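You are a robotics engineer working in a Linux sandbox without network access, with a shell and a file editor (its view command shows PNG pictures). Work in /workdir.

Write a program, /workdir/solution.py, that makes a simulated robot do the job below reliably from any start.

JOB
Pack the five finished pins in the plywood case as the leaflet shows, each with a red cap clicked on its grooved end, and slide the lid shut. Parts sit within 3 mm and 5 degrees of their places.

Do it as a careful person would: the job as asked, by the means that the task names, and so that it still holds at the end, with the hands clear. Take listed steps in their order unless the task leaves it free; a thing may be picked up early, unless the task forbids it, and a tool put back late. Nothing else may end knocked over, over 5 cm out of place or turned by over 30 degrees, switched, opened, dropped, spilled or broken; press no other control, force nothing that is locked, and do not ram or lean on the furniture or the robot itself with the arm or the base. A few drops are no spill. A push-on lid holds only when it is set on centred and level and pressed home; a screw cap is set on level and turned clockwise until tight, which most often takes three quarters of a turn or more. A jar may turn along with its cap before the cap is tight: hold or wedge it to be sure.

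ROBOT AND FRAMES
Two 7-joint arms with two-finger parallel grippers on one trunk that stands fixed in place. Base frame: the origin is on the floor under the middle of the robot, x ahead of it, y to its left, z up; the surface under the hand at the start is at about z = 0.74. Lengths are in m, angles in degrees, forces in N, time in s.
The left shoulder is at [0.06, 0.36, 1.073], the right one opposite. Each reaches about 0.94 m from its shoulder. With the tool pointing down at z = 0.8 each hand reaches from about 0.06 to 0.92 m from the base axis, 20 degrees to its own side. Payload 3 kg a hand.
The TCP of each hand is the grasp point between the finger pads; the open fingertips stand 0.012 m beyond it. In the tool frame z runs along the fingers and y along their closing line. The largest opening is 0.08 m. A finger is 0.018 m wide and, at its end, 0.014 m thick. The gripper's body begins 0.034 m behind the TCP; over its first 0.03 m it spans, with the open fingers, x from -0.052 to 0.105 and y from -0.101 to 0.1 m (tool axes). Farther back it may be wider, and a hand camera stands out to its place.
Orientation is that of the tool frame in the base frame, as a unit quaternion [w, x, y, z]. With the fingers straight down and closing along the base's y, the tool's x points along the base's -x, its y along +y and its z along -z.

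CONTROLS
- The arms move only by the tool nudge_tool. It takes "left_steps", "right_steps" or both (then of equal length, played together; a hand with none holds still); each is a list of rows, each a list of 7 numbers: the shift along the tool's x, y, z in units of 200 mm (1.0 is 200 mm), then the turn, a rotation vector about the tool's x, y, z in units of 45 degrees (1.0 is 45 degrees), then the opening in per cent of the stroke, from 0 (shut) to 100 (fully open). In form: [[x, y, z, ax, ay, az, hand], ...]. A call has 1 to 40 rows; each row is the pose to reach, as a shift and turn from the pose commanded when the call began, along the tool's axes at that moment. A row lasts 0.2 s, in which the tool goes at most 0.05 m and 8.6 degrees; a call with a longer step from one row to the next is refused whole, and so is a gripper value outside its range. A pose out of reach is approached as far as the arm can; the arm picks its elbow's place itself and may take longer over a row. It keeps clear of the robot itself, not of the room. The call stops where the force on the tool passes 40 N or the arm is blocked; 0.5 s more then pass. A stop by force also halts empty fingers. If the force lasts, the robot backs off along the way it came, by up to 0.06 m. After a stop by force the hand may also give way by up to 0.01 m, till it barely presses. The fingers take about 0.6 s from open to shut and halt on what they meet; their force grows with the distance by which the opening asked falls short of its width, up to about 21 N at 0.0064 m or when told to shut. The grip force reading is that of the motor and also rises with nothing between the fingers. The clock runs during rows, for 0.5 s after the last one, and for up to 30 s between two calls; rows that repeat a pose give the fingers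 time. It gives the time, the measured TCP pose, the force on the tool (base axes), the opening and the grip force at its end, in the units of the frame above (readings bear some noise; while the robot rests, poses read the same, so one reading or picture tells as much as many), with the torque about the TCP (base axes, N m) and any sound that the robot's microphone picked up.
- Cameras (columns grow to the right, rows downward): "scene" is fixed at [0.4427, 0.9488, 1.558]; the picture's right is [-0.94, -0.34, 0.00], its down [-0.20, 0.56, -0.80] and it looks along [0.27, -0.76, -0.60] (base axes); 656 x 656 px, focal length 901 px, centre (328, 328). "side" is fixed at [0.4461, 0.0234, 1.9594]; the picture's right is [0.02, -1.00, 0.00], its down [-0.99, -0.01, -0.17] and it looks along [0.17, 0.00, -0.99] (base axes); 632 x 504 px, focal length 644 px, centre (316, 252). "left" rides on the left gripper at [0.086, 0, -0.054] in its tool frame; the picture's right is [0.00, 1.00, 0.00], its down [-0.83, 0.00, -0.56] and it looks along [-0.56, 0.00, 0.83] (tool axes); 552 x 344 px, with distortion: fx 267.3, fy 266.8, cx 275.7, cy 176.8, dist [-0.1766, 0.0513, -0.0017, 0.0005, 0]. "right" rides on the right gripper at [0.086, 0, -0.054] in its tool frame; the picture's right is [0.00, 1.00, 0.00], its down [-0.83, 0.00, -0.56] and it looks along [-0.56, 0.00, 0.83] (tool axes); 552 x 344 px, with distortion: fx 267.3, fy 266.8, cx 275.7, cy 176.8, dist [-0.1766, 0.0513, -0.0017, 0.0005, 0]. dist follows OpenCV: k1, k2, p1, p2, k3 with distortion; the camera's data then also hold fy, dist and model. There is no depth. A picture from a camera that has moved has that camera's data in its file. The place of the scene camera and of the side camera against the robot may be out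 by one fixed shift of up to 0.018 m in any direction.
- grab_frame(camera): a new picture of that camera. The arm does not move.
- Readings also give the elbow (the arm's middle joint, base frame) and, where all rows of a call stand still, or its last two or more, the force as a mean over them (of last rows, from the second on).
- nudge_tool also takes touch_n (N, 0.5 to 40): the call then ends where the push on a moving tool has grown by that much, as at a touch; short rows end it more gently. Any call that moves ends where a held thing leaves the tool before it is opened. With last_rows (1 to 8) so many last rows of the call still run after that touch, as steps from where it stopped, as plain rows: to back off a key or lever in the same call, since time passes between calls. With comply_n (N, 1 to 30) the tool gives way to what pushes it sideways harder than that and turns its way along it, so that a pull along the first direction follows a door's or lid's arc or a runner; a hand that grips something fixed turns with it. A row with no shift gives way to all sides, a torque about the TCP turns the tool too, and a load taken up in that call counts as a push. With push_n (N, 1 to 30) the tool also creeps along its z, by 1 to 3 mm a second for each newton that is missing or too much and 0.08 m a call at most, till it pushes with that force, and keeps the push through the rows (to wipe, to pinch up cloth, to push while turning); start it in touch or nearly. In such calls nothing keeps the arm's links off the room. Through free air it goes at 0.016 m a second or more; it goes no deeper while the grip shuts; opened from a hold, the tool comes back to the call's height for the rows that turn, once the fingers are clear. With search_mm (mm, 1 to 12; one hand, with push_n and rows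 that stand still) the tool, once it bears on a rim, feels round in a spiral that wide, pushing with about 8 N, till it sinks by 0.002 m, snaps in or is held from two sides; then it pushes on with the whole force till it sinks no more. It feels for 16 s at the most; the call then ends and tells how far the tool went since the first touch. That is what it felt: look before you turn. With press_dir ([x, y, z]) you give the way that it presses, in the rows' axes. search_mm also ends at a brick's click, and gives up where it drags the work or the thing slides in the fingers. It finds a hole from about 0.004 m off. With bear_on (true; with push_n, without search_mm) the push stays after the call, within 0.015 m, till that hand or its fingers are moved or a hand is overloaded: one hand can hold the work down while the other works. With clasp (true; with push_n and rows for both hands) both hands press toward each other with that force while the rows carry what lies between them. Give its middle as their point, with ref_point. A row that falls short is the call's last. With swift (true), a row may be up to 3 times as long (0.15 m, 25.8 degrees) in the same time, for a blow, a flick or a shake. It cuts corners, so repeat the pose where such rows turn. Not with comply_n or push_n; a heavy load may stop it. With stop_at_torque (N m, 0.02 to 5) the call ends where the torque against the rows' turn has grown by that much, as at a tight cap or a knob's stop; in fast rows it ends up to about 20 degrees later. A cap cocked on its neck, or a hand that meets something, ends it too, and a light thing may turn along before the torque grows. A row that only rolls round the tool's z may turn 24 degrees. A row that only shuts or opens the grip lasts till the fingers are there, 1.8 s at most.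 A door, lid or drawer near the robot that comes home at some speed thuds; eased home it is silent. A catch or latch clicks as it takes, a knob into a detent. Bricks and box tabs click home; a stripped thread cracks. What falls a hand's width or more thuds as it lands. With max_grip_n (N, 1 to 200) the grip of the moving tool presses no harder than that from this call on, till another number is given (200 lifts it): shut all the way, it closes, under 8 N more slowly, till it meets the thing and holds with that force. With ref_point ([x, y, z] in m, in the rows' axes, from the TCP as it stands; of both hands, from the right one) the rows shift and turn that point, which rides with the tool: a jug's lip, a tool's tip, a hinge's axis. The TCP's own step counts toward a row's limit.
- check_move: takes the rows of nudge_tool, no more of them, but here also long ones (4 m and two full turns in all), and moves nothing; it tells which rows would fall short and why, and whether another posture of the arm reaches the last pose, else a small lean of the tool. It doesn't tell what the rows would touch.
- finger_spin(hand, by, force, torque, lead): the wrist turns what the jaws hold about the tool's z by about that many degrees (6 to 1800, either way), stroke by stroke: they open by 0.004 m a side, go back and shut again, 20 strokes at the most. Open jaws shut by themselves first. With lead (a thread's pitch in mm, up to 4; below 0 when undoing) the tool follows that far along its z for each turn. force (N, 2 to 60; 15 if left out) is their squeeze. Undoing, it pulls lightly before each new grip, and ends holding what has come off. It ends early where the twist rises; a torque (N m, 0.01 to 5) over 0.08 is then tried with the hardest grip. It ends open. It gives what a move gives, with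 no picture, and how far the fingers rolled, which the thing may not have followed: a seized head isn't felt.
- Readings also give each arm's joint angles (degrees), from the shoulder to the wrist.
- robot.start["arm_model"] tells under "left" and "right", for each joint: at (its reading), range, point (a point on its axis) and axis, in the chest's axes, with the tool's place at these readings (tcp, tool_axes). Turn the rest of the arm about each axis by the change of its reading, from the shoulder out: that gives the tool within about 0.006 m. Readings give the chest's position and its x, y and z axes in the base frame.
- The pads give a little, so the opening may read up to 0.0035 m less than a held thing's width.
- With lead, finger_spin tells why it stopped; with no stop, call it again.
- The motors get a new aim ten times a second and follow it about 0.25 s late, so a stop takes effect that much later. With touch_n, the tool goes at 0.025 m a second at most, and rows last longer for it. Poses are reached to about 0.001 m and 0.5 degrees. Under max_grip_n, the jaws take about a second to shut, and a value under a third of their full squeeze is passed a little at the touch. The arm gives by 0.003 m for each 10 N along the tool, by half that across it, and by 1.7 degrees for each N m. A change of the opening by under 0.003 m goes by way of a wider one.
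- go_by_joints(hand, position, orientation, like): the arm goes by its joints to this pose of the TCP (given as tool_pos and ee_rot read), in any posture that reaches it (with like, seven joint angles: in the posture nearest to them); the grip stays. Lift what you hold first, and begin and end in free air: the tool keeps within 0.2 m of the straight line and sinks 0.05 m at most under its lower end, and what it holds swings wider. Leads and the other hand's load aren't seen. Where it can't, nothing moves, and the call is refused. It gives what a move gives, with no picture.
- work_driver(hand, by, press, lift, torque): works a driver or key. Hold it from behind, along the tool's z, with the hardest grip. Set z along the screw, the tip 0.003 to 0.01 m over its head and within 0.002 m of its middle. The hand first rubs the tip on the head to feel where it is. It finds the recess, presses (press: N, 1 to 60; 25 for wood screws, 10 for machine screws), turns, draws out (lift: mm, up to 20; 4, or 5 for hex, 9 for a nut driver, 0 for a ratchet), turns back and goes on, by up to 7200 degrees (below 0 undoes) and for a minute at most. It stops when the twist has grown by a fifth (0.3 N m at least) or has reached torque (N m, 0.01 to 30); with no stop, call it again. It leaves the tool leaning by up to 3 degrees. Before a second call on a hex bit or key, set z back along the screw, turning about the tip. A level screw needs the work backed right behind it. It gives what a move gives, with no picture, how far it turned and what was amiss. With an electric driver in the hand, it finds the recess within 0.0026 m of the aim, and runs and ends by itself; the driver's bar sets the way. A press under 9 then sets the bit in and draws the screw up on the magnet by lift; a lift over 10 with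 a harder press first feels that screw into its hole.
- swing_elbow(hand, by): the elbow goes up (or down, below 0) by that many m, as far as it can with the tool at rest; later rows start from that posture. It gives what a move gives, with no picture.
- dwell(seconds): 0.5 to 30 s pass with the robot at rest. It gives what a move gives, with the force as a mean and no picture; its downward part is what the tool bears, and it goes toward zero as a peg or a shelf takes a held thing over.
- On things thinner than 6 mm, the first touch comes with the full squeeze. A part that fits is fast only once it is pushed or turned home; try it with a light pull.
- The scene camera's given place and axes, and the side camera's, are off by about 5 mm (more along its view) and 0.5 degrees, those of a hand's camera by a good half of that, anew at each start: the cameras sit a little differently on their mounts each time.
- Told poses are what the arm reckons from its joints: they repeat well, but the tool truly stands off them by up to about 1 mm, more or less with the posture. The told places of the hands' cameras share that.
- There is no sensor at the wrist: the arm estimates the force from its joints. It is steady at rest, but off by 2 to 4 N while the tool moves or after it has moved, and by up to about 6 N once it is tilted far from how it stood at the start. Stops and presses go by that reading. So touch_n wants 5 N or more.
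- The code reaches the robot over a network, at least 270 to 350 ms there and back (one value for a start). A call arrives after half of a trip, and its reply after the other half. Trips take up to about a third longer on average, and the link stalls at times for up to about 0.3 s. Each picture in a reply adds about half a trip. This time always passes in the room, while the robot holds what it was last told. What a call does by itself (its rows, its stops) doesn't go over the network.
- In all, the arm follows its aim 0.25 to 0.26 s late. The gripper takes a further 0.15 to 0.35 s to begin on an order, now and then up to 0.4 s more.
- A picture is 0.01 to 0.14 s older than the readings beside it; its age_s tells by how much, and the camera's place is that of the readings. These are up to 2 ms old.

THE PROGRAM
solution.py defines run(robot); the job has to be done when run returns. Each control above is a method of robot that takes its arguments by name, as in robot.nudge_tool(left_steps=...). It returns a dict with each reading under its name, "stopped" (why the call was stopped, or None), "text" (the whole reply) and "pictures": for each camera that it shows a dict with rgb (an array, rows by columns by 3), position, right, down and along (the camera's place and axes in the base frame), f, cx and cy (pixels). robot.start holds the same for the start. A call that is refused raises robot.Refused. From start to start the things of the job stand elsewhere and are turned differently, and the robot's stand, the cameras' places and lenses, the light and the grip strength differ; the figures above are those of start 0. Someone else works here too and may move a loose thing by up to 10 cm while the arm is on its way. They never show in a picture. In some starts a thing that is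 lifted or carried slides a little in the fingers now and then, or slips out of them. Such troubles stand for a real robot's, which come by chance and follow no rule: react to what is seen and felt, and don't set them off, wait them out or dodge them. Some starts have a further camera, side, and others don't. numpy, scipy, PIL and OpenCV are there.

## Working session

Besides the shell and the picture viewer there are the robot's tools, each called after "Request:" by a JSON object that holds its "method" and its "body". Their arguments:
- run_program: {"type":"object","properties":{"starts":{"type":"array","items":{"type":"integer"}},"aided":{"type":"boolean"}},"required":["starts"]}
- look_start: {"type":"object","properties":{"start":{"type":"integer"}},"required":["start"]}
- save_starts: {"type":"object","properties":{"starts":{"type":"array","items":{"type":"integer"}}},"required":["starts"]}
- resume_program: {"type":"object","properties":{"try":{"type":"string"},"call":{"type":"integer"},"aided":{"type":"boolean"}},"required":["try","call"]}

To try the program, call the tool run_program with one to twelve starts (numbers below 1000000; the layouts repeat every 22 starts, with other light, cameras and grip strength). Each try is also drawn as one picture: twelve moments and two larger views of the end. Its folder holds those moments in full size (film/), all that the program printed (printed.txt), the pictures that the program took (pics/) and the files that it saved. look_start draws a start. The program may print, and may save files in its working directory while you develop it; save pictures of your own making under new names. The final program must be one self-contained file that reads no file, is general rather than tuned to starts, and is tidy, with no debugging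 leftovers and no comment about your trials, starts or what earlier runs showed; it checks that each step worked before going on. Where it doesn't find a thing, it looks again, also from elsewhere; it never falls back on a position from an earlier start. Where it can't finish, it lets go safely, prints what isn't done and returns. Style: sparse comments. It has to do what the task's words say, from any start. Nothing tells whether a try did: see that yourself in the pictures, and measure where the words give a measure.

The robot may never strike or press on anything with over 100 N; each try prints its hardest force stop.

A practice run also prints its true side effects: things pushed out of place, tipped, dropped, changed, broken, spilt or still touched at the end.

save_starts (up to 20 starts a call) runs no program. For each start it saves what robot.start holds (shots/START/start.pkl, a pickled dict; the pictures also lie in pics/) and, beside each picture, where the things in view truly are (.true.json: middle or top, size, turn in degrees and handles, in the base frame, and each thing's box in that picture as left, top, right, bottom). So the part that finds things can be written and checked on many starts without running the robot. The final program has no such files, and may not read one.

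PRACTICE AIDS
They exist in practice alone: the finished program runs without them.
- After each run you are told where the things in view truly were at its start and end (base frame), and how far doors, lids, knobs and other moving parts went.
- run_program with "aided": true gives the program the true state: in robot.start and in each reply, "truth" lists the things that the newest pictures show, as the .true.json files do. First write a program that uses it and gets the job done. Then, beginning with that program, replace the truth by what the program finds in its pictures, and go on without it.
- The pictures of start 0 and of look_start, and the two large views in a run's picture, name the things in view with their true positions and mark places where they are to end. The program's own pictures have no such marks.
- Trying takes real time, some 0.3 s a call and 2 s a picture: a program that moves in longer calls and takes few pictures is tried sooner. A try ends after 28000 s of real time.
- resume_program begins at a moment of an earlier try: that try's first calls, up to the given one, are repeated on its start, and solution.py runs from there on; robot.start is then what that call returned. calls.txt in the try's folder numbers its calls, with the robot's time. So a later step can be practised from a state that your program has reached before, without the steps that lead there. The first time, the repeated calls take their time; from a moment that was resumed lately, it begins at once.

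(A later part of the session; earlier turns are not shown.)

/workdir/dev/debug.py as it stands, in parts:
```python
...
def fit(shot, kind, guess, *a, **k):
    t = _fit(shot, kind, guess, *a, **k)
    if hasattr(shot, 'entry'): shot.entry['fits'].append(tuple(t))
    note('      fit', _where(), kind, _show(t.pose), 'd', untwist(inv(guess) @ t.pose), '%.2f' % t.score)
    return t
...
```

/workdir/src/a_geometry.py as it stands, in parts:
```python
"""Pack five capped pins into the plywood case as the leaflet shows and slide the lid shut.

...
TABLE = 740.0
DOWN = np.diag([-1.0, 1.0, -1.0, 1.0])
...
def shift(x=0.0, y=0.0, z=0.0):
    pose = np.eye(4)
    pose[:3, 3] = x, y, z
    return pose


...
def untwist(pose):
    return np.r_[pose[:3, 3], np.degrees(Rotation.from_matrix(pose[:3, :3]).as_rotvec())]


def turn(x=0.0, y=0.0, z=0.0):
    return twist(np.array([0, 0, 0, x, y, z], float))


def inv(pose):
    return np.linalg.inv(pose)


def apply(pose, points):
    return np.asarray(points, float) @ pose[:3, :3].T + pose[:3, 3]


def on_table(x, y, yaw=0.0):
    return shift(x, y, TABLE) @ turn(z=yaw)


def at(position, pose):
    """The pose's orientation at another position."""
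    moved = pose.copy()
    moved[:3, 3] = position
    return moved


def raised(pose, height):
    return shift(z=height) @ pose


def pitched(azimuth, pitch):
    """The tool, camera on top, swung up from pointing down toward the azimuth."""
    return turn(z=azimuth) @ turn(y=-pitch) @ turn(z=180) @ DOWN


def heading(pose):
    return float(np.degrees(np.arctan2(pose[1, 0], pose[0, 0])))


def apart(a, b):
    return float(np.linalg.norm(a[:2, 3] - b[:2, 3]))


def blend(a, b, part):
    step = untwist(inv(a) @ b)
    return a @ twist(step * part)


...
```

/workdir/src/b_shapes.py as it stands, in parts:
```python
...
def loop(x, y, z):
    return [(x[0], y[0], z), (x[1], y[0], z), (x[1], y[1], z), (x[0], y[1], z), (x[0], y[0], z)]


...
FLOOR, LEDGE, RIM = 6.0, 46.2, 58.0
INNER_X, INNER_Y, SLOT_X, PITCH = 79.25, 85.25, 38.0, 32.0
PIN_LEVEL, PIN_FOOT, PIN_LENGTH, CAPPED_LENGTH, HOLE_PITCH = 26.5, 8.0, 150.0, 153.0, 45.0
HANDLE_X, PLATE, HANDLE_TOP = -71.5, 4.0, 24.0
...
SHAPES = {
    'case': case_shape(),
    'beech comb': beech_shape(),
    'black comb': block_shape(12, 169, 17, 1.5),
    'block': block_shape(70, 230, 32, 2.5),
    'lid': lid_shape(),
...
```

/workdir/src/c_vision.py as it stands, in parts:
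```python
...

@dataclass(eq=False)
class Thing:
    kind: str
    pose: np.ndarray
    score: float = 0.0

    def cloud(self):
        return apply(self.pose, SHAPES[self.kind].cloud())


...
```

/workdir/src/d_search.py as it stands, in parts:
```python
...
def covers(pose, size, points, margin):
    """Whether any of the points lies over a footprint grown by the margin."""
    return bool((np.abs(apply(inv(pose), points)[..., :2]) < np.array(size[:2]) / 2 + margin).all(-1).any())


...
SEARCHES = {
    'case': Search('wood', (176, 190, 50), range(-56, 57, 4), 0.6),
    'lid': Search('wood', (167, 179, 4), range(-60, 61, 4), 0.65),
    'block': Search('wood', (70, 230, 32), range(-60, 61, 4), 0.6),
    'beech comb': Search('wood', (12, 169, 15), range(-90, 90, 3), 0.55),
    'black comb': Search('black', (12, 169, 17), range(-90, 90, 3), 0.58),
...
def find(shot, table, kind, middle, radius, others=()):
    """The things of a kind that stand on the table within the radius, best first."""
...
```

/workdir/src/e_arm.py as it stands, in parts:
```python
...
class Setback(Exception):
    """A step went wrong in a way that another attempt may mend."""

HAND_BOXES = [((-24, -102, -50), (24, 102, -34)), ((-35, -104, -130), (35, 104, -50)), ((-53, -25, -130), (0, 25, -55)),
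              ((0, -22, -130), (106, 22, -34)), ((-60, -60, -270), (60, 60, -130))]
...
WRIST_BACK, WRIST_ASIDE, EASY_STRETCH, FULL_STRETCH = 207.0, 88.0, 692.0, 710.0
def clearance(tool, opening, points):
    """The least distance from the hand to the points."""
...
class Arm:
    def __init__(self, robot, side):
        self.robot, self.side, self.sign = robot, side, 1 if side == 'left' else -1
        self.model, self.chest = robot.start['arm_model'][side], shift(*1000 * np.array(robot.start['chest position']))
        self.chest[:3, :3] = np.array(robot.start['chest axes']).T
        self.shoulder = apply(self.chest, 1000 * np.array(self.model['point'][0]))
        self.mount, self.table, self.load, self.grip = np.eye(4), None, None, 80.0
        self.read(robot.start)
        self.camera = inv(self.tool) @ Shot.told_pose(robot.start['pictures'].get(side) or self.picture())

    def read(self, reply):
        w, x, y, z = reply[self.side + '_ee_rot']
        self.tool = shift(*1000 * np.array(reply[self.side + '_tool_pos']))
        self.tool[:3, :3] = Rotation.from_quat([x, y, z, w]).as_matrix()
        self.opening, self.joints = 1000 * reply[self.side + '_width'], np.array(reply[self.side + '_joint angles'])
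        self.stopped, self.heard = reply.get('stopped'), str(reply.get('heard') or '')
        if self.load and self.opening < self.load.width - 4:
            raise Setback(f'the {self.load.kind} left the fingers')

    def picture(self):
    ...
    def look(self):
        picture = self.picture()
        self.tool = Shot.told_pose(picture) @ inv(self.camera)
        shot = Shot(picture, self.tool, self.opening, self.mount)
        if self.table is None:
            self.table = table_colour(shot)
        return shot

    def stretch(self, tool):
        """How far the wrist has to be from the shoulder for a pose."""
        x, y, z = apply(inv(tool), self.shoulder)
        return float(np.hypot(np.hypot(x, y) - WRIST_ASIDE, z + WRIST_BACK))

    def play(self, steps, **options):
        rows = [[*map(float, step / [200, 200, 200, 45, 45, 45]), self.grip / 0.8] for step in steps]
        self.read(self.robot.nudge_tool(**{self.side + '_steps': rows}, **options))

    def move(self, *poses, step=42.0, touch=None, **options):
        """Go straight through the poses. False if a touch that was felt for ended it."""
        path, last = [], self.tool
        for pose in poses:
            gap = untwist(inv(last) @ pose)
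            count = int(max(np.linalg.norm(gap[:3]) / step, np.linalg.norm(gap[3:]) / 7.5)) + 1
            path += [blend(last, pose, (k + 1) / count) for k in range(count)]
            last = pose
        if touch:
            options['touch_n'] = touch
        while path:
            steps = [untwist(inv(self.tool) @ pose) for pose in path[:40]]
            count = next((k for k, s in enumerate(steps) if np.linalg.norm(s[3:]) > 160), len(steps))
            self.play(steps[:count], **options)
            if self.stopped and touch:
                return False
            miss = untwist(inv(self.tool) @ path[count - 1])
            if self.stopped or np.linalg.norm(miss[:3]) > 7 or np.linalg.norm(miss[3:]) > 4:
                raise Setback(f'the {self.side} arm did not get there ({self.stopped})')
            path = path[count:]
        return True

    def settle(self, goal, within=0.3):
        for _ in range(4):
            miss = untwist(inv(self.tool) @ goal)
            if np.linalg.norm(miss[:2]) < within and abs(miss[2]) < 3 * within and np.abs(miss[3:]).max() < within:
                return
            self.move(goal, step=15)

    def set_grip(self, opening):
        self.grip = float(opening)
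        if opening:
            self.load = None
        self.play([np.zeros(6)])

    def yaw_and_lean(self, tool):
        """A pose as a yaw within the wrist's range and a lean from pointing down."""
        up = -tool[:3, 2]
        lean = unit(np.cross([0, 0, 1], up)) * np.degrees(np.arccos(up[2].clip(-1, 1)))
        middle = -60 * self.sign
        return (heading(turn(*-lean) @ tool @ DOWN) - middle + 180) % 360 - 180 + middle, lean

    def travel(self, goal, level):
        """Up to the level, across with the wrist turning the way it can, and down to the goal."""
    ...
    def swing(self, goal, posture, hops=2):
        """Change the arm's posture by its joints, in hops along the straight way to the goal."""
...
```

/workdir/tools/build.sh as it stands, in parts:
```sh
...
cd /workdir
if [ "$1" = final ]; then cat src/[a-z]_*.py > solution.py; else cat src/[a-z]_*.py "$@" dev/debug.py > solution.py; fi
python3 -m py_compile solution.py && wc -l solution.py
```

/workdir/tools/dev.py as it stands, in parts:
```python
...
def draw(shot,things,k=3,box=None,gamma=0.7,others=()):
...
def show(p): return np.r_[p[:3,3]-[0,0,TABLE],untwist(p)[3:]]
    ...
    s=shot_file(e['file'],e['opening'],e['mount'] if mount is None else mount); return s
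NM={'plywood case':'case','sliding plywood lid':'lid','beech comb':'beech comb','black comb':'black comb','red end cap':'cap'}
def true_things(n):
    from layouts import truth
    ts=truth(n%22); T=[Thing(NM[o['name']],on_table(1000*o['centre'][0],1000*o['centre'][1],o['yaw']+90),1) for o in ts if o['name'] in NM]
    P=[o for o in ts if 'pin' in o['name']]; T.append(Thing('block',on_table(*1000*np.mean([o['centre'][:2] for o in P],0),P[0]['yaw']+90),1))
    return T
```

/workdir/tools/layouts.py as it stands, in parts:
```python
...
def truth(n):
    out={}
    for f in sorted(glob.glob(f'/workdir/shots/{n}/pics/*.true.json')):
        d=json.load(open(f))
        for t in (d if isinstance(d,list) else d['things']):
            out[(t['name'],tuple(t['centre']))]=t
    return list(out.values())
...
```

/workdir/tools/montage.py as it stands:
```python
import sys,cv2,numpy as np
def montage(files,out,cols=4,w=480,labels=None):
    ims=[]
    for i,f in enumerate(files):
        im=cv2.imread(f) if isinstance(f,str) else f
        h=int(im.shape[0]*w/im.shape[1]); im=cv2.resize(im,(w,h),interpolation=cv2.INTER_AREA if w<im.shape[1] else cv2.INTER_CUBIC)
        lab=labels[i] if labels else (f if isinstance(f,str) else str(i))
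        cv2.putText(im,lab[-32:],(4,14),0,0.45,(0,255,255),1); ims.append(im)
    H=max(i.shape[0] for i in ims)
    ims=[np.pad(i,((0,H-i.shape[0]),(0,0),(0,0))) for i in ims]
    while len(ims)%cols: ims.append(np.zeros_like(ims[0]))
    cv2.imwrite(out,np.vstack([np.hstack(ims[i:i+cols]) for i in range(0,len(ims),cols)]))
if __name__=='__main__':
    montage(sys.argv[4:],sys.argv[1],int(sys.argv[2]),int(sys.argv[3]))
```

View /workdir/view/a.png

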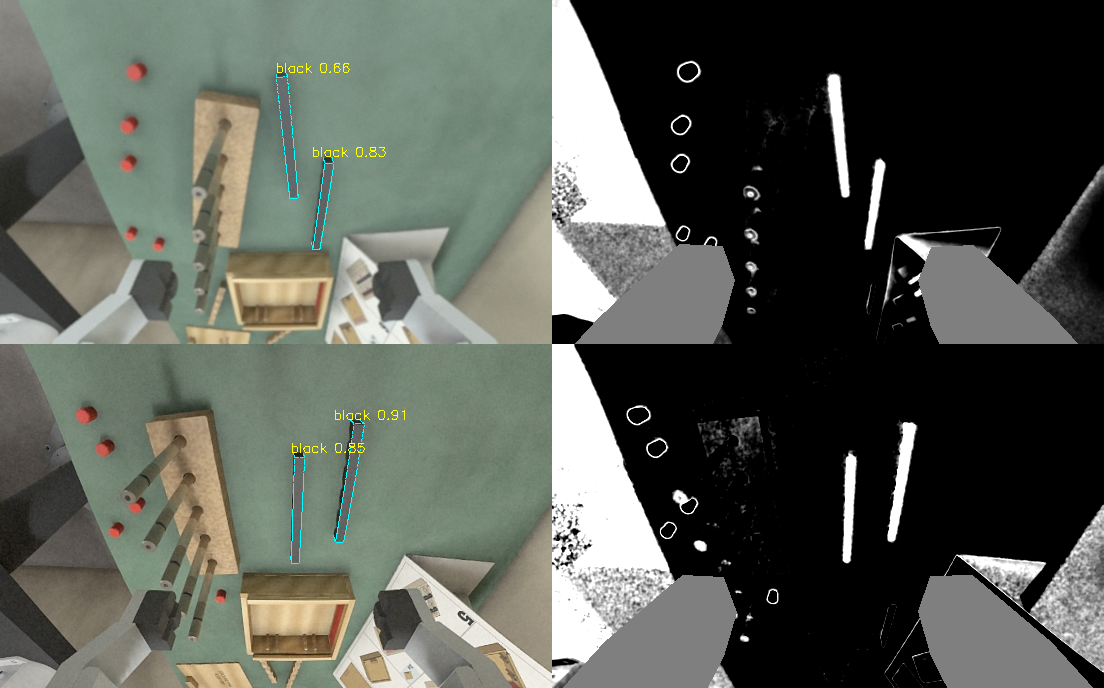

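```bash
cd /workdir && python3 - <<'EOF'
def sub(f,a,b,c=1):
    s=open(f).read(); assert a in s,(f,a); open(f,'w').write(s.replace(a,b,c))
sub('src/e_arm.py','''HAND_BOXES =''','''@dataclass
class Load:
    """What a hand holds: its pose in the tool's frame and its width between the fingers."""
    kind: str
    grip: np.ndarray
    width: float


HAND_BOXES =''')
sub('src/e_arm.py','''        if self.load and self.opening < self.load.width - 4:
            raise Setback(f'the {self.load.kind} left the fingers')
''','''        if self.load and self.opening < self.load.width - 3.5:
            kind, self.load = self.load.kind, None
            raise Setback(f'the {kind} left the fingers')

    def holding(self, pose):
        """The tool's pose that puts the load at a pose."""
        return pose @ inv(self.load.grip)
''')
sub('src/e_arm.py','''        if touch:
            options['touch_n'] = touch
''','''        if touch:
            options['touch_n'] = touch
        else:
            path += [last] * 2
''')
sub('src/e_arm.py','''    def play(self, steps, **options):
        rows = [[*map(float, step / [200, 200, 200, 45, 45, 45]), self.grip / 0.8] for step in steps]''','''    def play(self, steps, **options):
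        rows = [[*map(float, step / [200, 200, 200, 45, 45, 45]), self.jaws / 0.8] for step in steps]''')
sub('src/e_arm.py',"self.mount, self.table, self.load, self.grip = np.eye(4), None, None, 80.0","self.mount, self.table, self.load, self.jaws = np.eye(4), None, None, 80.0")
sub('src/e_arm.py','''    def set_grip(self, opening):
        self.grip = float(opening)''','''    def set_jaws(self, opening):
        self.jaws = float(opening)''')
sub('src/e_arm.py','''            count = int(max(np.linalg.norm(gap[:3]) / step, np.linalg.norm(gap[3:]) / 7.5)) + 1''','''            count = int(max(np.linalg.norm(gap[:3]) / step, np.linalg.norm(gap[3:]) / 7.5)) + 1''')
sub('dev/debug.py',"shot.entry['fits'].append(tuple(t))","shot.entry['fits'].append((t.kind, t.pose, t.score))")
EOF
cat > src/f_bench.py <<'EOF'
# ---------------------------------------------------------------- what is where

KIT = {'case': 1, 'block': 1, 'lid': 1, 'beech comb': 2, 'black comb': 2, 'cap': 5}


class Bench:
    """The things on the table, the pins left in the block and the parts packed in the case."""

    def __init__(self):
        self.standing, self.packed, self.stock = [], [], dict(KIT)
        self.holes, self.capped = list(HOLE_PITCH * np.arange(2, -3, -1)), False

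    def all(self, kind):
        return [thing for thing in self.standing if thing.kind == kind]

    def one(self, kind):
        return self.all(kind)[0]

    def pins(self):
        return [Thing('capped pin' if self.capped and k == 0 else 'pin', block.pose @ shift(0, y, PIN_FOOT))
                for block in self.all('block') for k, y in enumerate(self.holes)]

    def around(self, thing=None):
        contents = [Thing(part.kind, case.pose @ part.pose) for case in self.all('case') for part in self.packed]
        return [other for other in self.standing if other is not thing] + self.pins() + contents

    def cloud(self, thing=None):
        return np.concatenate([np.zeros((0, 3))] + [other.cloud() for other in self.around(thing)])

    def lacks(self, kinds):
        return [kind for kind in kinds if len(self.all(kind)) < self.stock[kind]]

    def forget(self, kinds):
        self.standing = [thing for thing in self.standing if thing.kind not in kinds]

    def collect(self, shot, table, kinds):
        for kind in self.lacks(kinds):
            found = find(shot, table, kind, (740, shot.pose[1, 3] / 2), 380, self.around())
            self.standing += found[:self.stock[kind] - len(self.all(kind))]

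    def confirm(self, shot, thing, slack=4.0):
        """Correct a thing's place by a picture; a Setback if it is not there."""
        turnable = thing.kind != 'cap'
        seen = fit(shot, thing.kind, thing.pose, (6, 6, 0, 0, 0, 4 * turnable), (slack, slack, 0, 0, 0, slack / 2 * turnable),
                   others=self.around(thing))
        if seen.score < SEARCHES[thing.kind].least:
            raise Setback(f'the {thing.kind} is not where it was')
        thing.pose = seen.pose

    def level(self, start, end):
        """A height at which a hand clears everything between two poses."""
        points = self.cloud()
        way = np.linspace(start[:2, 3], end[:2, 3], 12)
        near = np.linalg.norm(points[:, None, :2] - way, axis=2).min(1) < 150
        return points[near, 2].max(initial=TABLE) + 60


EOF
cat > src/g_plans.py <<'EOF'
# ---------------------------------------------------------------- plans

Grasp = namedtuple('Grasp', 'merit tool opening load')
WIDTHS = {'case': 8.75, 'lid': 16.0, 'beech comb': 12.0, 'black comb': 12.0, 'cap': 17.0, 'capped pin': 12.0}
SEATS = {'beech comb': FLOOR, 'black comb': 27.0}
NOTCHES = PITCH * np.array([2, -2, 1, -1, 0])
PIN_GRIP = shift(z=7) @ turn(y=90) @ shift(z=-82)


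def across(arm, x, y, z):
    """The tool pointing down, closing along x, with its camera on the arm's own side."""
    return shift(x, y, z) @ turn(z=-90 * arm.sign) @ DOWN


def comb_hold(arm, kind, offset=PITCH / 2):
    return across(arm, 0, offset * arm.sign, SHAPES[kind].size[2] + 2)


def holds(arm, kind):
    """Ways to hold a thing: cost, the tool's pose on it before and after closing, opening."""
    if kind == 'cap':
        for yaw, lean, opening in product(range(-135, 31, 15), (0, 12, -12), (38, 27)):
            tool = shift(z=17) @ turn(z=yaw) @ turn(y=lean) @ DOWN
            yield abs(yaw + 15) / 60 + abs(lean) / 3 + 2 * (opening < 30), tool, tool, opening
    elif kind == 'case':
        yield 0, across(arm, -83.6, 0, 48), across(arm, -83.6, 0, 48), 32
    elif kind == 'lid':
        yield 0, across(arm, HANDLE_X, 0, 20), across(arm, HANDLE_X, 0, 20), 40
    else:
        for offset, lean, opening in product((PITCH / 2, 1.5 * PITCH), (0, 4, 8), (32, 21)):
            tool = comb_hold(arm, kind, offset)
            leaning = shift(z=13) @ turn(y=-lean) @ shift(z=-13) @ tool
            yield offset / 6 + lean / 3 + 2 * (opening < 30), leaning, tool, opening


def best_grasp(arm, thing, obstacles):
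    """The roomiest grasp in reach, or None."""
    obstacles = obstacles[np.linalg.norm(obstacles[:, :2] - thing.pose[:2, 3], axis=1) < 260]
    grasps = []
    for cost, open_pose, shut_pose, opening in holds(arm, thing.kind):
        tool = thing.pose @ open_pose
        if arm.stretch(tool) <= EASY_STRETCH + 6:
            room = clearance(tool, opening, obstacles)
            if room > 1:
                load = Load(thing.kind, inv(shut_pose), WIDTHS[thing.kind])
                grasps.append(Grasp(min(room, 10) - cost, tool, opening, load))
    return max(grasps, key=lambda grasp: grasp.merit, default=None)


def pin_seat(y):
    return shift(-76, y, PIN_LEVEL) @ turn(y=90) @ turn(z=180)


def pin_release(y):
    """Where a pin is let go. By the walls the hand leans inward, and the pin rolls down the notch."""
    outer = np.sign(y) * (abs(y) > 1.5 * PITCH)
    return shift(0, -3.5 * outer, 2 + 2 * abs(outer)) @ pin_seat(y) @ turn(z=18 * outer)


def work_tools(left, right):
    """The poses, in the case's frame, that ask most of each arm."""
    return ([(left, pin_release(y) @ inv(PIN_GRIP)) for y in NOTCHES[:4]]
            + [(arm, shift(SLOT_X, 0, SEATS[kind]) @ comb_hold(arm, kind))
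               for arm, kind in ((left, 'black comb'), (right, 'beech comb'))])


def workable(bench, tools, pose, slack=0.0):
    pins = np.concatenate([np.zeros((0, 3))] + [pin.cloud() for pin in bench.pins()])
    return (-13 - slack / 2 <= heading(pose) <= 13 + slack / 2
            and all(arm.stretch(pose @ tool) <= EASY_STRETCH - 4 + slack for arm, tool in tools)
            and all(clearance(pose @ tool, 16, pins) >= 14 - slack for _, tool in tools))


def in_the_way(thing, start, end):
    """Whether a thing hinders the case's slide, or would be boxed in by it."""
    points, size = thing.cloud(), SHAPES['case'].size
    way = [at(start[:3, 3] + t * (end - start)[:3, 3], blend(start, end, t)) for t in (0.2, 0.4, 0.6, 0.8)]
    return any(covers(p, size, points, 6) for p in way) or covers(end, size, points, 42 if thing.kind == 'cap' else 10)


def work_place(bench, tools):
    """Where both arms reach all of the case, and the things that have to make way."""
    case, plans = bench.one('case'), []
    for x, y, yaw in product(range(630, 731, 10), range(-120, 61, 10), (-12, -6, 0, 6, 12)):
        pose = on_table(x, y, yaw)
        if workable(bench, tools, pose):
            blockers = [t for t in bench.standing if t is not case and in_the_way(t, case.pose, pose)]
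            back = untwist(inv(pose) @ case.pose)
            cost = sum({'block': 1e4, 'lid': 200}.get(t.kind, 80) for t in blockers)
            plans.append((cost + abs(back[0]) / 4 + abs(back[1]) / 2 + abs(back[5]), pose, blockers))
    cost, pose, blockers = min(plans, key=lambda plan: plan[0], default=(np.inf, None, None))
    if cost >= 1e4:
        raise Setback('there is no room for the case within reach')
    return pose, blockers


def free_spot(bench, arm, thing, case_goal):
    """A place for a thing, out of the case's way, from which it can be taken again."""
    case, size, others = bench.one('case'), SHAPES[thing.kind].size, bench.cloud(thing)
    obstacles = np.r_[others, Thing('case', case_goal).cloud()]
    yaws = (0,) if thing.kind == 'cap' else (0, -20, 20, -40, 40)
    spots = [on_table(x, arm.sign * y, yaw) for x in range(560, 831, 15) for y in range(60, 481, 15) for yaw in yaws]
    for margin in (30, 15):
        for spot in sorted(spots, key=lambda spot: apart(spot, thing.pose) + abs(heading(spot))):
            there = Thing(thing.kind, spot)
            if (not covers(spot, size, obstacles, margin) and there.cloud()[:, 0].min() > 545
                    and not in_the_way(there, case.pose, case_goal)):
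                hold = arm.holding(spot)
                if arm.stretch(hold) < EASY_STRETCH and clearance(hold, 38, obstacles) > 5:
                    return spot
    raise Setback(f'there is no room for the {thing.kind}')


def rake_pose(arm, comb, behind):
    """Open fingers behind a comb, swung forward as far as the reach needs."""
    for pitch in range(30, 51, 2):
        tool = comb @ shift(behind, 0, 19) @ pitched(0, pitch)
        if arm.stretch(tool) <= EASY_STRETCH:
            break
    return tool


def rake_goal(bench, arm, comb):
    """The nearest place on the robot's side of a comb where it can be grasped."""
    obstacles, plans = bench.cloud(comb), []
    for x, y, yaw in product(range(10, 151, 5), (0, -20, 20), (0, -8, 8, -16, 16)):
        there = Thing(comb.kind, shift(-x, y) @ comb.pose @ turn(z=yaw))
        if abs(y) <= x / 3 and abs(yaw) <= x / 3 and not covers(there.pose, SHAPES[comb.kind].size, obstacles, 4):
            grasp = best_grasp(arm, Thing(comb.kind, shift(x=5) @ there.pose), obstacles)
            if grasp and best_grasp(arm, there, obstacles):
                plans.append((grasp.merit - x / 20 - abs(y) / 20 - abs(yaw) / 10, there.pose))
    if not plans:
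        raise Setback(f'there is no room for the {comb.kind} within reach')
    return max(plans, key=lambda plan: plan[0])[1]


EOF
cat > src/h_job.py <<'EOF'
# ---------------------------------------------------------------- the job

# Hand poses for looking: x, y toward the arm's own side, height, yaw toward that side.
CASE_VIEWS = [(660, 20, 290, 0), (740, 110, 230, 75), (790, 150, 230, 145)]
TABLE_VIEWS = [(800, 330, 260, 90), (545, 240, 280, 0), (660, 20, 290, 0), (760, 260, 290, 10), (600, 330, 260, 90),
               (700, 400, 300, 50), (700, 200, 260, 150)]
SIDE_POSTURE, LAYING_POSTURE = (-35, 55, 40, 105, 135, 50, -25), (22, 60, 13, 70, -15, 51, -142)
SWING_LEVEL = TABLE + 290


class Job:
    def __init__(self, robot):
        self.left, self.right, self.bench = Arm(robot, 'left'), Arm(robot, 'right'), Bench()
        self.sides = {self.right: ('case', 'lid', 'beech comb'), self.left: ('block', 'black comb', 'cap')}
        self.tools, self.home = work_tools(self.left, self.right), None

    def steps(self):
        yield 'find the parts', self.find_parts
        for slot in (SLOT_X, -SLOT_X):
            yield 'put in a beech comb', lambda: self.pack_comb(self.right, 'beech comb', slot)
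        for notch in NOTCHES:
            yield 'cap a pin', self.cap_pin
            yield 'put in a pin', lambda: self.pack_pin(notch)
        for slot in (SLOT_X, -SLOT_X):
            yield 'put in a black comb', lambda: self.pack_comb(self.left, 'black comb', slot)
        yield 'slide the lid shut', self.shut_lid

    def attempt(self, step):
        for tries in range(6):
            try:
                if tries:
                    self.regroup()
                return step()
            except Setback as setback:
                print(f'Setback: {setback}.')
        raise Setback('too many setbacks')

    # ------------------------------------------------------------ moving and looking

    def park(self, arm):
        goal = on_table(450, 450 * arm.sign) @ shift(z=310) @ DOWN
        if apart(arm.tool, goal) > 10:
            arm.travel(goal, TABLE + 280)

    def clear_for(self, arm):
        self.park(self.left if arm is self.right else self.right)

    def go(self, arm, goal):
        self.clear_for(arm)
        arm.travel(goal, self.bench.level(arm.tool, goal))

    def view(self, arm, x, y, height, yaw):
        self.clear_for(arm)
        if not arm.load:
            arm.jaws = 80.0
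        arm.travel(on_table(x, arm.sign * y, -arm.sign * yaw) @ shift(z=height) @ DOWN, TABLE + 225)
        return arm.look()

    def calibrate(self, arm):
        arm.mount = np.eye(4)
        shots = [self.view(arm, *view) for view in CASE_VIEWS]
        for shot in shots:
            for seen in find(shot, arm.table, 'case', (760, 0), 300)[:1]:
                mount, case, scatter = calibrate(shots, seen.pose)
                if case.score > 0.65 and scatter < 0.6:
                    arm.mount = mount
                    self.bench.forget(['case'])
                    self.bench.standing.append(case)
                    return
        raise Setback('the case is not plain to see')

    def survey(self, arm, kinds):
        self.bench.forget(kinds)
        for view in TABLE_VIEWS:
            if self.bench.lacks(kinds):
                self.bench.collect(self.view(arm, *view), arm.table, kinds)
        for kind in self.bench.lacks(kinds):
            raise Setback(f'a {kind} is not to be seen')

    def find_parts(self):
        for arm in (self.left, self.right):
            self.calibrate(arm)
            self.survey(arm, [kind for kind in self.sides[arm] if kind != 'case'])
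        self.home = self.bench.one('case').pose

    def regroup(self):
        """Draw back and see anew where everything is."""
        for arm in (self.left, self.right):
            if not arm.load and arm.jaws == 0:
                arm.set_jaws(arm.opening + 6)
            arm.move(raised(arm.tool, max(0, TABLE + 200 - arm.tool[2, 3])))
            self.upright(arm)
        if self.home is not None:
            self.bench.forget(KIT)
            for arm in (self.right, self.left):
                self.survey(arm, self.sides[arm])

    def upright(self, arm):
        if arm.tool[2, 2] > -0.5:
            arm.move(raised(arm.tool, max(0, SWING_LEVEL - arm.tool[2, 3])))
            arm.swing(at((690, 100, SWING_LEVEL), pitched(0, 0)), LAYING_POSTURE)

    def check_load(self, arm, shot, give, spans):
        """Measure how the load sits between the fingers."""
        load = arm.load
        seen = fit(shot, load.kind, arm.tool @ load.grip, give, spans, pivot=inv(load.grip)[:3, 3])
        if seen.score < 0.4:
            raise Setback(f'the {load.kind} is not to be seen in the fingers')
        load.grip = inv(arm.tool) @ seen.pose

    # ------------------------------------------------------------ taking and putting down

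    def grasp(self, arm, thing):
        """Look at a thing from just above it and close the fingers on it."""
        for _ in range(3):
            grasp = best_grasp(arm, thing, self.bench.cloud(thing))
            if not grasp:
                raise Setback(f'the {thing.kind} cannot be grasped where it is')
            before, arm.jaws = thing.pose, grasp.opening
            self.go(arm, grasp.tool @ shift(z=-50))
            self.bench.confirm(arm.look(), thing, 6)
            if apart(before, thing.pose) < 4:
                break
        tool = thing.pose @ inv(before) @ grasp.tool
        arm.move(tool @ shift(z=-28))
        if not arm.move(tool, step=5, touch=10):
            raise Setback(f'the fingers met something by the {thing.kind}')
        arm.close_on(grasp.load)

    def take(self, arm, thing):
        self.grasp(arm, thing)
        self.bench.standing.remove(thing)
        self.bench.stock[thing.kind] -= 1
        arm.move(raised(arm.tool, 40), step=20)

    def fetch(self, arm, kind):
        if arm.load:
            return
        for _ in range(4):
            grasps = [(best_grasp(arm, thing, self.bench.cloud(thing)), thing) for thing in self.bench.all(kind)]
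            if any(grasp for grasp, _ in grasps):
                return self.take(arm, max(grasps, key=lambda pair: pair[0].merit if pair[0] else -np.inf)[1])
            if 'comb' in kind:
                self.rake(arm, min(self.bench.all(kind), key=lambda comb: comb.pose[0, 3]))
        raise Setback(f'no {kind} can be grasped')

    def put_down(self, arm, spot):
        kind = arm.load.kind
        self.go(arm, arm.holding(raised(spot, 15)))
        arm.move(arm.holding(spot), step=4, touch=8)
        arm.let_go(10)
        self.bench.standing.append(Thing(kind, spot))
        self.bench.stock[kind] += 1

    def rake(self, arm, comb):
        """Draw a comb that is out of reach nearer with the tips of the open fingers."""
        arm.jaws = 80.0
        self.go(arm, raised(rake_pose(arm, comb.pose, 18), 60))
        self.bench.confirm(arm.look(), comb, 6)
        obstacles, goal = self.bench.cloud(), rake_goal(self.bench, arm, comb)
        start = max((rake_pose(arm, comb.pose, behind) for behind in range(14, 27, 2)),
                    key=lambda tool: min(clearance(tool, 80, obstacles), 5))
        arm.move(raised(start, 25))
        if not arm.move(start, step=5, touch=8):
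            raise Setback(f'the fingers met something behind the {comb.kind}')
        way = [at(comb.pose[:3, 3] + t * (goal - comb.pose)[:3, 3], blend(comb.pose, goal, t)) for t in (0, 0.33, 0.67, 1)]
        arm.move(*[rake_pose(arm, pose, 15.5) for pose in way], step=5, touch=20)
        arm.move(arm.tool @ shift(x=3), raised(arm.tool, 60))
        comb.pose = goal
        self.bench.confirm(arm.look(), comb, 12)

    def bring_case(self):
        """Slide the case to where both arms reach all of it."""
        for _ in range(3):
            case = self.bench.one('case')
            if workable(self.bench, self.tools, case.pose, 8):
                return case
            goal, blockers = work_place(self.bench, self.tools)
            for thing in blockers:
                arm = self.left if thing.kind in self.sides[self.left] else self.right
                self.take(arm, thing)
                self.put_down(arm, free_spot(self.bench, arm, thing, goal))
            arm = self.left if self.right.load else self.right
            self.grasp(arm, case)
            self.home = case.pose if not self.bench.packed else self.home
            arm.move(raised(arm.holding(goal), 0.5), step=12)
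            arm.let_go(20)
            case.pose = goal
            arm.move(goal @ across(arm, -30, 0, 130))
            self.bench.confirm(arm.look(), case, 12)
        raise Setback('the case does not stay within reach')

    # ------------------------------------------------------------ the leaflet's steps

    def check_packed(self, arm, kind, seat):
        """Look whether a part that was let go sits in its place."""
        case, shot = self.bench.one('case'), arm.look()
        part = Thing(kind, seat)
        self.bench.packed.append(part)
        self.bench.confirm(shot, case)
        self.bench.packed.remove(part)
        give = (2, 1, 2, 2, 2, 0) if kind == 'capped pin' else (1, 1, 3, 2, 1, 1)
        seen = fit(shot, kind, case.pose @ seat, give, others=self.bench.around())
        self.bench.packed.append(part)

    def pack_comb(self, arm, kind, slot):
        case = self.bring_case()
        self.fetch(arm, kind)
        self.go(arm, arm.holding(case.pose @ shift(slot, 0, RIM + 25)))
        shot = arm.look()
        self.check_load(arm, shot, (0.3, 4, 2, 4, 0.2, 0.2), (0, 4, 0, 3, 0, 0))
        self.bench.confirm(shot, case)

        def by_end(gap, height, tilt):
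            end = shift(slot, arm.sign * (INNER_Y - gap), height) @ turn(x=-arm.sign * tilt)
            return arm.holding(case.pose @ end @ shift(y=-arm.sign * 84.5))

        # One end goes in first and nudges the wall, so that the other end clears the rim.
        arm.move(by_end(3.5, RIM + 6, 4), step=15)
        arm.move(by_end(3.5, RIM - 4.5, 4), step=5)
        arm.move(by_end(-0.8, RIM - 4.5, 4), step=3)
        arm.move(by_end(0, RIM - 4.5, 4), by_end(0, RIM - 5, 0), step=3)
        arm.move(by_end(0, SEATS[kind] - 2, 0), step=5, touch=8)
        arm.let_go(8, 70)
        self.check_packed(arm, kind, shift(slot, 0, SEATS[kind]))

    def cap_pin(self):
        arm, bench = self.left, self.bench
        self.fetch(arm, 'cap')
        block = bench.one('block')
        facing = turn(z=heading(block.pose) - 15 - arm.yaw_and_lean(arm.holding(np.eye(4)))[0])
        pin = bench.pins()[0]

        def over_pin(height):
            return arm.holding(at(apply(pin.pose, (0, 0, PIN_LENGTH + height)), facing))

        self.go(arm, over_pin(24))
        shot = arm.look()
        bench.confirm(shot, block)
        self.check_load(arm, shot, (1.5, 1.5, 0.5, 1, 1, 0), None)
        pin = fit(shot, 'pin', bench.pins()[0].pose, (1, 1, 0, 1.5, 1.5, 0), (0, 0, 0, 2, 2, 0), others=[block])
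        arm.move(over_pin(5), step=10)
        arm.settle(over_pin(5))
        arm.move(over_pin(-18), step=5, touch=12)
        if 'snap' not in arm.heard:
            raise Setback('the cap did not click')
        arm.let_go(10)
        bench.capped = True

    def side_pose(self, pin):
        obstacles = np.concatenate([t.cloud() for t in self.bench.around() if apart(t.pose, pin.pose) > 3 or t.kind == 'block'])
        tools = [at(pin.pose[:3, 3], turn(z=azimuth + 180)) @ inv(PIN_GRIP) for azimuth in (-50, -60, -40, -70, -30)]
        return max(tools, key=lambda tool: min(8, *[clearance(tool @ shift(z=-back), 36, obstacles) for back in (0, 45)]))

    def draw_pin(self):
        """Take the capped pin out of the block from the side and turn it level."""
        arm, bench = self.left, self.bench
        ready = self.side_pose(bench.pins()[0]) @ shift(z=-45)
        arm.jaws = 36.0
        arm.move(raised(arm.tool, SWING_LEVEL - arm.tool[2, 3]))
        arm.swing(raised(ready, SWING_LEVEL - ready[2, 3]), SIDE_POSTURE)
        arm.move(ready)
        pin = fit(arm.look(), 'capped pin', bench.pins()[0].pose, (3, 3, 0.5, 1.5, 1.5, 0), (3, 3, 0, 0, 0, 0), others=bench.all('block'))
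        tool = at(ready[:3, 3] + apply(pin.pose, (0, 0, 82)) - apply(bench.pins()[0].pose, (0, 0, 82)), ready) @ shift(z=45)
        arm.move(tool @ shift(z=-25))
        if not arm.move(tool, step=5, touch=10):
            raise Setback('the fingers met something by the pin')
        arm.close_on(Load('capped pin', PIN_GRIP, WIDTHS['capped pin']))
        arm.move(raised(arm.tool, 35), step=10)
        bench.holes, bench.capped = bench.holes[1:], False
        self.upright(arm)

    def pack_pin(self, notch):
        arm = self.left
        case = self.bring_case()
        if not arm.load:
            self.draw_pin()
        self.go(arm, arm.holding(case.pose @ raised(pin_release(notch), 65)))
        shot = arm.look()
        self.check_load(arm, shot, (3, 0.3, 4, 0.2, 4, 0), (2, 0, 4, 0, 3, 0))
        self.bench.confirm(shot, case)
        release = arm.holding(case.pose @ pin_release(notch))
        arm.move(raised(release, 38), step=15)
        arm.settle(raised(release, 38), 0.5)
        if not arm.move(release, step=5, touch=8):
            raise Setback('the hand met something on the way into the case')
        arm.let_go(3.7, 65)
        self.check_packed(arm, 'capped pin', pin_seat(notch))

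    def shut_lid(self):
        arm, bench = self.right, self.bench
        case = self.bring_case()
        self.fetch(arm, 'lid')

        def by_nose(x, height, dip=0.0):
            return arm.holding(case.pose @ shift(x, 0, LEDGE + height) @ turn(y=dip) @ shift(x=-83.5))

        self.go(arm, by_nose(150, 60))
        shot = arm.look()
        self.check_load(arm, shot, (0.3, 4, 2, 3, 2, 1), (0, 4, 0, 2, 2, 0))
        lid = Thing('lid', arm.tool @ arm.load.grip)
        bench.standing.append(lid)
        bench.confirm(shot, case)
        bench.standing.remove(lid)
        arm.move(by_nose(-83, 40), by_nose(-83, 10, 2))
        arm.move(by_nose(-83, -1, 2), step=4)
        arm.move(by_nose(-68, -0.5, 2), by_nose(-55, 0.5), by_nose(INNER_X + 2, 0.5), step=5, touch=20)
        arm.look()
        arm.move(arm.holding(self.home @ inv(case.pose) @ arm.tool @ arm.load.grip), step=8)
        arm.let_go(16, 90)
        arm.look()


def run(robot):
    job = Job(robot)
    steps = job.steps()
    for name, step in steps:
        try:
            job.attempt(step)
        except Setback:
            print('Not done: ' + ', '.join([name] + [later for later, _ in steps]) + '.')
            break
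    for arm in (job.left, job.right):
        job.park(arm)
EOF
python3 - <<'EOF'
def sub(f,a,b,c=1):
    s=open(f).read(); assert a in s,(f,a); open(f,'w').write(s.replace(a,b,c))
sub('/workdir/src/e_arm.py','''    def yaw_and_lean(self, tool):''','''    def close_on(self, load):
        self.set_jaws(0)
        if abs(self.opening - load.width + 0.5) > 2:
            raise Setback(f'the fingers did not close on the {load.kind}')
        self.load = load

    def let_go(self, wider, back=40.0):
        self.set_jaws(self.opening + wider)
        self.move(self.tool @ shift(z=-15), self.tool @ shift(z=-back), step=20)

    def yaw_and_lean(self, tool):''')
EOF
cat > /tmp/t10.py <<'EOF'
from dev import *
import layouts
class R:
    start=pickle.load(open('/workdir/shots/0/start.pkl','rb'))
ims=[]
for n in range(22):
    t0=time.time()
    job=Job(R); b=job.bench; b.standing=true_things(n); case=b.one('case')
    try:
        goal,bl=work_place(b,job.tools)
    except Setback as e: print(n,e); continue
    out=f'{n} {show(case.pose)[[0,1,5]]} -> {show(goal)[[0,1,5]]} {[t.kind for t in bl]} %.1fs'%(time.time()-t0)
    ex=[(apply(goal,loop((-88,88),(-95,95),0))/1000,(0,160,0))]
    for t in bl:
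        arm=job.left if t.kind in job.sides[job.left] else job.right
        g=best_grasp(arm,t,b.cloud(t))
        if not g: out+=' NOGRASP'; continue
        arm.load=g.load; t.pose=free_spot(b,arm,t,goal); arm.load=None
        s=SHAPES[t.kind].size/2; ex.append((apply(t.pose,loop((-s[0],s[0]),(-s[1],s[1]),0))/1000,(255,0,255)))
    case.pose=goal
    def combs(arm,kind):
        o=''
        for k in range(2):
            G=[(best_grasp(arm,t,b.cloud(t)),t) for t in b.all(kind)]
            if not any(g for g,_ in G):
                t=min(b.all(kind),key=lambda c:c.pose[0,3]); 
                try: gl=rake_goal(b,arm,t)
                except Setback: o+=' NORAKE'; b.standing.remove(t); continue
                st=max((rake_pose(arm,t.pose,bh) for bh in range(14,27,2)),key=lambda tool:min(clearance(tool,80,b.cloud()),5))
                o+=' rake%.0f(p%.0f,s%.0f,c%.0f,%.0f)'%(apart(gl,t.pose),np.degrees(np.arccos(-st[2,2])),arm.stretch(st),clearance(st,80,b.cloud()),clearance(rake_pose(arm,gl,15.5),80,b.cloud(t))); t.pose=gl
                ex.append((apply(t.pose,loop((-6,6),(-84,84),0))/1000,(255,0,255)))
                G=[(best_grasp(arm,t,b.cloud(t)),t)]
            g,t=max(G,key=lambda p:p[0].merit if p[0] else -99); o+=' %.0f/l%.0f'%(g.merit,np.degrees(np.arccos(-g.tool[2,2]))); b.standing.remove(t)
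        return o
    out+=combs(job.right,'beech comb')+' |'
    for k in range(5):
        G=[(best_grasp(job.left,t,b.cloud(t)),t) for t in b.all('cap')]
        g,t=max(G,key=lambda p:p[0].merit if p[0] else -99); out+=' %.0f'%g.merit if g else ' NOCAP'; b.standing.remove(t)
        tool=job.side_pose(b.pins()[0]); ob=np.concatenate([t.cloud() for t in b.around() if apart(t.pose,b.pins()[0].pose)>3 or t.kind=='block'])
        out+='(%.0f,%.0f)'%(np.degrees(np.arctan2(tool[1,2],tool[0,2])),min(clearance(tool@shift(z=-k),36,ob) for k in (0,45)))
        b.holes=b.holes[1:]
    out+=' |'+combs(job.left,'black comb')
    print(out,'%.0fs'%(time.time()-t0)); ims.append(layouts.draw(layouts.truth(n),extra=ex))
montage(ims,'/workdir/view/plans.png',4,500)
EOF
./py /tmp/t10.py
```

```text
Still running in the background as job /tmp/bash_jobs.1000/fe336da91e42 (pid 2639)./tmp/t10.py:33: RuntimeWarning: invalid value encountered in arccos
  g,t=max(G,key=lambda p:p[0].merit if p[0] else -99); o+=' %.0f/l%.0f'%(g.merit,np.degrees(np.arccos(-g.tool[2,2]))); b.standing.remove(t)
```

```bash
cd /workdir; cat /tmp/bash_jobs.1000/fe336da91e42/stdout; cat /tmp/bash_jobs.1000/fe336da91e42/rc; ps aux | grep t10 | head -3; ls src
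```

```text
0 [792. -37.  -6.] -> [670. -60.   6.] [] 7.0s 6/l4 rake85(p50,s714,c3,18) 7/lnan | 10(-50,24) 10(-50,5) 10(-50,5) 10(-30,5) 9(-30,5) | rake15(p30,s659,c-2,8) 0/l4 rake40(p50,s696,c5,8) -3/l8 41s
1 [751.  -5. -15.] -> [670. -60.  12.] [] 6.4s 7/l0 6/l4 | 10(-50,23) 10(-30,5) 10(-30,5) 10(-40,5) 8(-30,5) | 4/l4 rake85(p50,s731,c5,5) -0/l8 14s
2 [750. -29.   8.] -> [690. -30.   6.] [] 5.3s 7/l0 rake50(p30,s688,c6,44) 7/lnan | 10(-50,17) 10(-30,7) 10(-40,7) 10(-40,7) 2(-30,14) | 1/l8 rake95(p50,s726,c5,7) 5/l4 30s
3 [785. -41.   5.] -> [680. -50.   6.] [] 4.4s 7/l0 rake45(p30,s681,c6,16) 7/l0 | 10(-50,22) 10(-30,5) 10(-30,6) 10(-30,5) 10(-30,5) | 4/l4 rake50(p40,s692,c6,8) 4/l4 36s
4 [780. -31.   4.] -> [680. -50.   6.] [] 3.4s 7/l0 rake85(p50,s702,c3,2) 7/l0 | 10(-50,10) 10(-50,8) 10(-50,8) 10(-50,9) 3(-50,8) | -1/l8 rake80(p50,s712,c5,4) 5/l0 37s
5 [755. -14.   8.] -> [670. -50.  12.] [] 6.4s 7/l0 rake65(p42,s692,c3,21) 7/l0 | 10(-50,23) 10(-30,5) 9(-30,5) 9(-40,5) 9(-30,5) | 3/l4 rake70(p50,s708,c5,5) 6/l4 34s
6 [798. -45.   1.] -> [690. -40.   0.] [] 6.2s 7/l0 rake75(p50,s706,c3,29) 7/lnan | 10(-50,22) 10(-30,5) 9(-30,6) 10(-30,5) 9(-30,5) | -1/l8 rake68(p50,s724,c5,5) -1/l8 40s
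7 [754.   6.   8.] -> [700.   0.   6.] [] 6.4s 6/l4 rake60(p42,s691,c5,36) 7/l0 | 10(-50,20) 10(-30,9) 10(-30,9) 9(-30,9) -3(-30,10) | 2/l4 rake60(p50,s713,c5,8) -1/l8 35s
8 [780. -42.   9.] -> [670. -60.  12.] [] 6.3s 7/lnan rake75(p50,s703,c3,39) 7/l0 | 10(-50,19) 10(-30,5) 10(-30,5) 9(-40,5) 9(-30,5) | -1/l8 rake45(p50,s698,c5,8) -1/l4 39s
9 [832.   0.  -1.] -> [700. -20.   6.] ['cap'] 5.3s NOGRASP 7/l0 6/l4 | 10(-50,22) 10(-30,6) 10(-30,7) 10(-30,6) NOCAP(-30,6) | 6/l4 rake70(p50,s697,c5,28) 7/l0 37s
10 [791. -32.   0.] -> [690. -40.   0.] [] 4.5s 7/l0 rake55(p48,s691,c3,47) 7/l0 | 10(-50,21) 10(-30,7) 10(-30,7) 10(-30,8) 10(-30,7) | 7/l0 rake115(p50,s738,c5,12) 7/l0 56s
11 [789. -21. -16.] -> [670. -50.  12.] [] 7.1s 7/l0 6/l4 | 10(-50,24) 10(-50,5) 10(-60,5) 10(-30,5) 8(-40,5) | 1/l8 rake87(p50,s726,c5,8) 4/l4 21s
12 [755. -26.  -7.] -> [690. -30.  -6.] [] 4.1s 7/l0 rake65(p42,s692,c5,39) 7/lnan | 10(-50,18) 10(-30,8) 10(-30,8) 9(-30,8) 2(-40,5) | 5/l0 rake65(p50,s709,c5,8) 6/l4 41s
13 [787. -19. -31.] -> [680. -50.   0.] [] 5.0s 7/l0 rake55(p32,s690,c5,36) 7/l0 | 10(-50,19) 10(-30,8) 10(-30,8) 9(-30,8) 4(-30,11) | 7/l0 rake35(p30,s674,c5,23) 7/l0 32s
14 [781. -22. -28.] -> [ 640. -100.   12.] [] 4.9s 7/l0 rake110(p50,s732,c3,6) 7/l0 | 10(-50,19) 10(-30,5) 9(-30,6) 9(-30,5) 9(-30,5) | 1/l8 rake90(p50,s714,c5,10) 7/lnan 39s
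15 [752.  -9.  -3.] -> [670. -50.  12.] [] 3.7s 7/l0 rake45(p30,s683,c6,40) 7/l0 | 10(-50,18) 10(-30,7) 10(-30,7) 9(-30,7) -1(-30,13) | 7/lnan rake40(p30,s677,c5,15) 7/l0 27s
16 [793. -28. -22.] -> [700. -10. -12.] [] 4.9s 7/l0 rake60(p50,s697,c3,37) 7/l0 | 10(-50,17) 9(-30,7) 9(-30,7) 10(-30,7) 10(-30,13) | 7/l0 rake95(p50,s718,c5,21) 7/l0 47s
17 [809. -49.   1.] -> [660. -70.   6.] ['beech comb'] 3.5s 7/l0 7/l0 | 10(-50,15) 10(-40,8) 10(-40,8) 9(-40,9) 9(-40,8) | -1/l0 rake65(p42,s692,c5,8) 5/l0 24s
18 [777. -28.  -9.] -> [680. -30. -12.] [] 5.8s 7/l0 rake50(p30,s686,c6,40) 7/l0 | 10(-50,22) 10(-30,6) 10(-30,7) 10(-30,6) 10(-40,5) | 4/l4 rake85(p50,s729,c5,8) 4/l4 30s
19 [763. -44.   8.] -> [680. -50.   6.] ['cap'] 6.9s 7/l0 rake100(p50,s725,c3,-9) 7/l0 | 10(-50,21) 10(-30,7) 10(-30,7) 9(-30,8) 9(-30,7) | 7/l0 rake65(p50,s710,c5,8) 4/l4 46s
20 [753. -26. -20.] -> [680. -40.  -6.] [] 7.5s -0/l0 5/l8 | 10(-50,21) 10(-30,7) 10(-30,7) 10(-30,7) 10(-30,7) | -9/l4 rake87(p50,s735,c5,5) -1/l8 18s
21 [810. -49.   1.] -> [660. -70.   6.] ['cap'] 5.7s 7/l0 5/l8 | 10(-50,13) 10(-40,8) 10(-40,8) 10(-40,8) 8(-40,12) | 1/l8 rake85(p50,s711,c5,8) 5/lnan 28s
0
agent     2775  0.0  0.0   4320  2660 ?        S    14:21   0:00 grep t10
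a_geometry.py
b_shapes.py
c_vision.py
d_search.py
e_arm.py
f_bench.py
g_plans.py
h_job.py
```

```bash
cd /workdir && cat > /tmp/t11.py <<'EOF'
from dev import *
s=pickle.load(open('shots/0/start.pkl','rb'))
print(s['arm_model']['left']['range'])
for n in range(22):
    T=true_things(n); o=''
    for kind,sg in (('beech comb',-1),('black comb',1)):
        c=max([t for t in T if t.kind==kind],key=lambda t:t.pose[0,3]); h=SHAPES[kind].size[2]
        ys=np.array([-75,-45,0,45,75]); P=apply(c.pose,[(11,y,h-5) for y in ys]); d=np.linalg.norm(P-[60,360*sg,1073],axis=1)
        o+=f'  {show(c.pose)[[0,1,5]].round().astype(int)} {d.round().astype(int)}'
    print(n,o)
for n in range(40):
    s=pickle.load(open(f'shots/{n}/start.pkl','rb')); print(np.array(s['chest position']),end='')
EOF
./py /tmp/t11.py
```

```text
[[-164.0, 164.0], [-99.0, 99.0], [-164.0, 164.0], [6.0, 174.0], [-164.0, 164.0], [-33.0, 179.0], [-209.0, 119.0]]
0   [ 912 -250   -5] [914 918 926 936 944]  [881 178   1] [929 921 910 901 897]
1   [ 849 -267   -5] [855 859 866 875 883]  [919 182 -25] [931 936 944 955 963]
2   [ 877 -288    5] [893 891 890 891 893]  [923 235 -22] [926 930 939 950 959]
3   [ 865 -248   15] [895 889 883 879 878]  [881 212   4] [924 915 904 895 890]
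4   [ 898 -234   29] [942 930 915 901 893]  [895 170  17] [960 945 923 904 891]
5   [ 889 -251   -2] [896 899 905 913 919]  [886 149  -5] [935 929 921 915 913]
6   [ 904 -251  -16] [893 902 918 935 948]  [919 233  23] [973 957 935 914 901]
7   [ 888 -263   -2] [895 897 902 910 916]  [904 202   9] [952 941 926 913 906]
8   [ 903 -279    1] [913 913 915 919 923]  [886 193   0] [929 921 912 905 901]
9   [ 843 -253   -8] [846 852 862 874 883]  [894 258  -1] [920 915 910 906 906]
10   [ 889 -269  -22] [871 883 902 922 937]  [937 241   2] [966 960 952 946 943]
11   [ 845 -273   -1] [856 857 862 868 873]  [919 207   3] [958 950 940 931 927]
12   [ 889 -268   11] [912 907 903 901 900]  [898 194   7] [947 936 922 910 904]
13   [ 882 -287    3] [895 894 895 897 900]  [861 258  -6] [884 881 879 879 881]
14   [ 932 -261   13] [955 950 944 940 939]  [907 217 -11] [929 927 927 929 932]
15   [ 870 -289   22] [906 896 883 872 866]  [866 270  -4] [888 885 882 882 883]
16   [ 893 -250  -22] [876 888 907 929 944]  [915 241  -4] [939 935 931 930 930]
17   [ 824 -255  -29] [804 819 842 868 886]  [870 156   0] [925 916 905 896 891]
18   [ 871 -292   31] [916 902 883 866 855]  [927 236  10] [967 957 943 931 924]
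19   [ 919 -218    3] [932 934 937 943 948]  [900 198   7] [948 937 924 912 905]
20   [ 848 -266    1] [861 862 865 870 875]  [931 225 -15] [944 945 948 954 959]
21   [ 852 -273   18] [885 877 868 861 857]  [891 155 -11] [931 928 924 923 924]
[ 0.   -0.    1.07][-0.    0.    1.07][-0.   -0.    1.07][-0.    0.    1.07][0.   0.   1.07][0.   0.   1.07][0.   0.   1.07][-0.   -0.    1.07][ 0.   -0.    1.07][ 0.   -0.    1.07][-0.    0.    1.07][ 0.   -0.    1.07][-0.   -0.    1.07][ 0.   -0.    1.07][0.   0.   1.07][-0.    0.    1.07][ 0.   -0.    1.07][-0.   -0.    1.07][0.   0.   1.07][-0.   -0.    1.07][0.   0.   1.07][-0.   -0.    1.07][ 0.   -0.    1.07][ 0.   -0.    1.07][-0.   -0.    1.07][-0.   -0.    1.07][0.   0.   1.07][0.   0.   1.07][ 0.   -0.    1.07][0.   0.   1.07][-0.   -0.    1.07][-0.   -0.    1.07][ 0.   -0.    1.07][-0.   -0.    1.07][0.   0.   1.07][-0.    0.    1.07][ 0.   -0.    1.07][0.   0.   1.07][0.   0.   1.07][-0.    0.    1.07]
```

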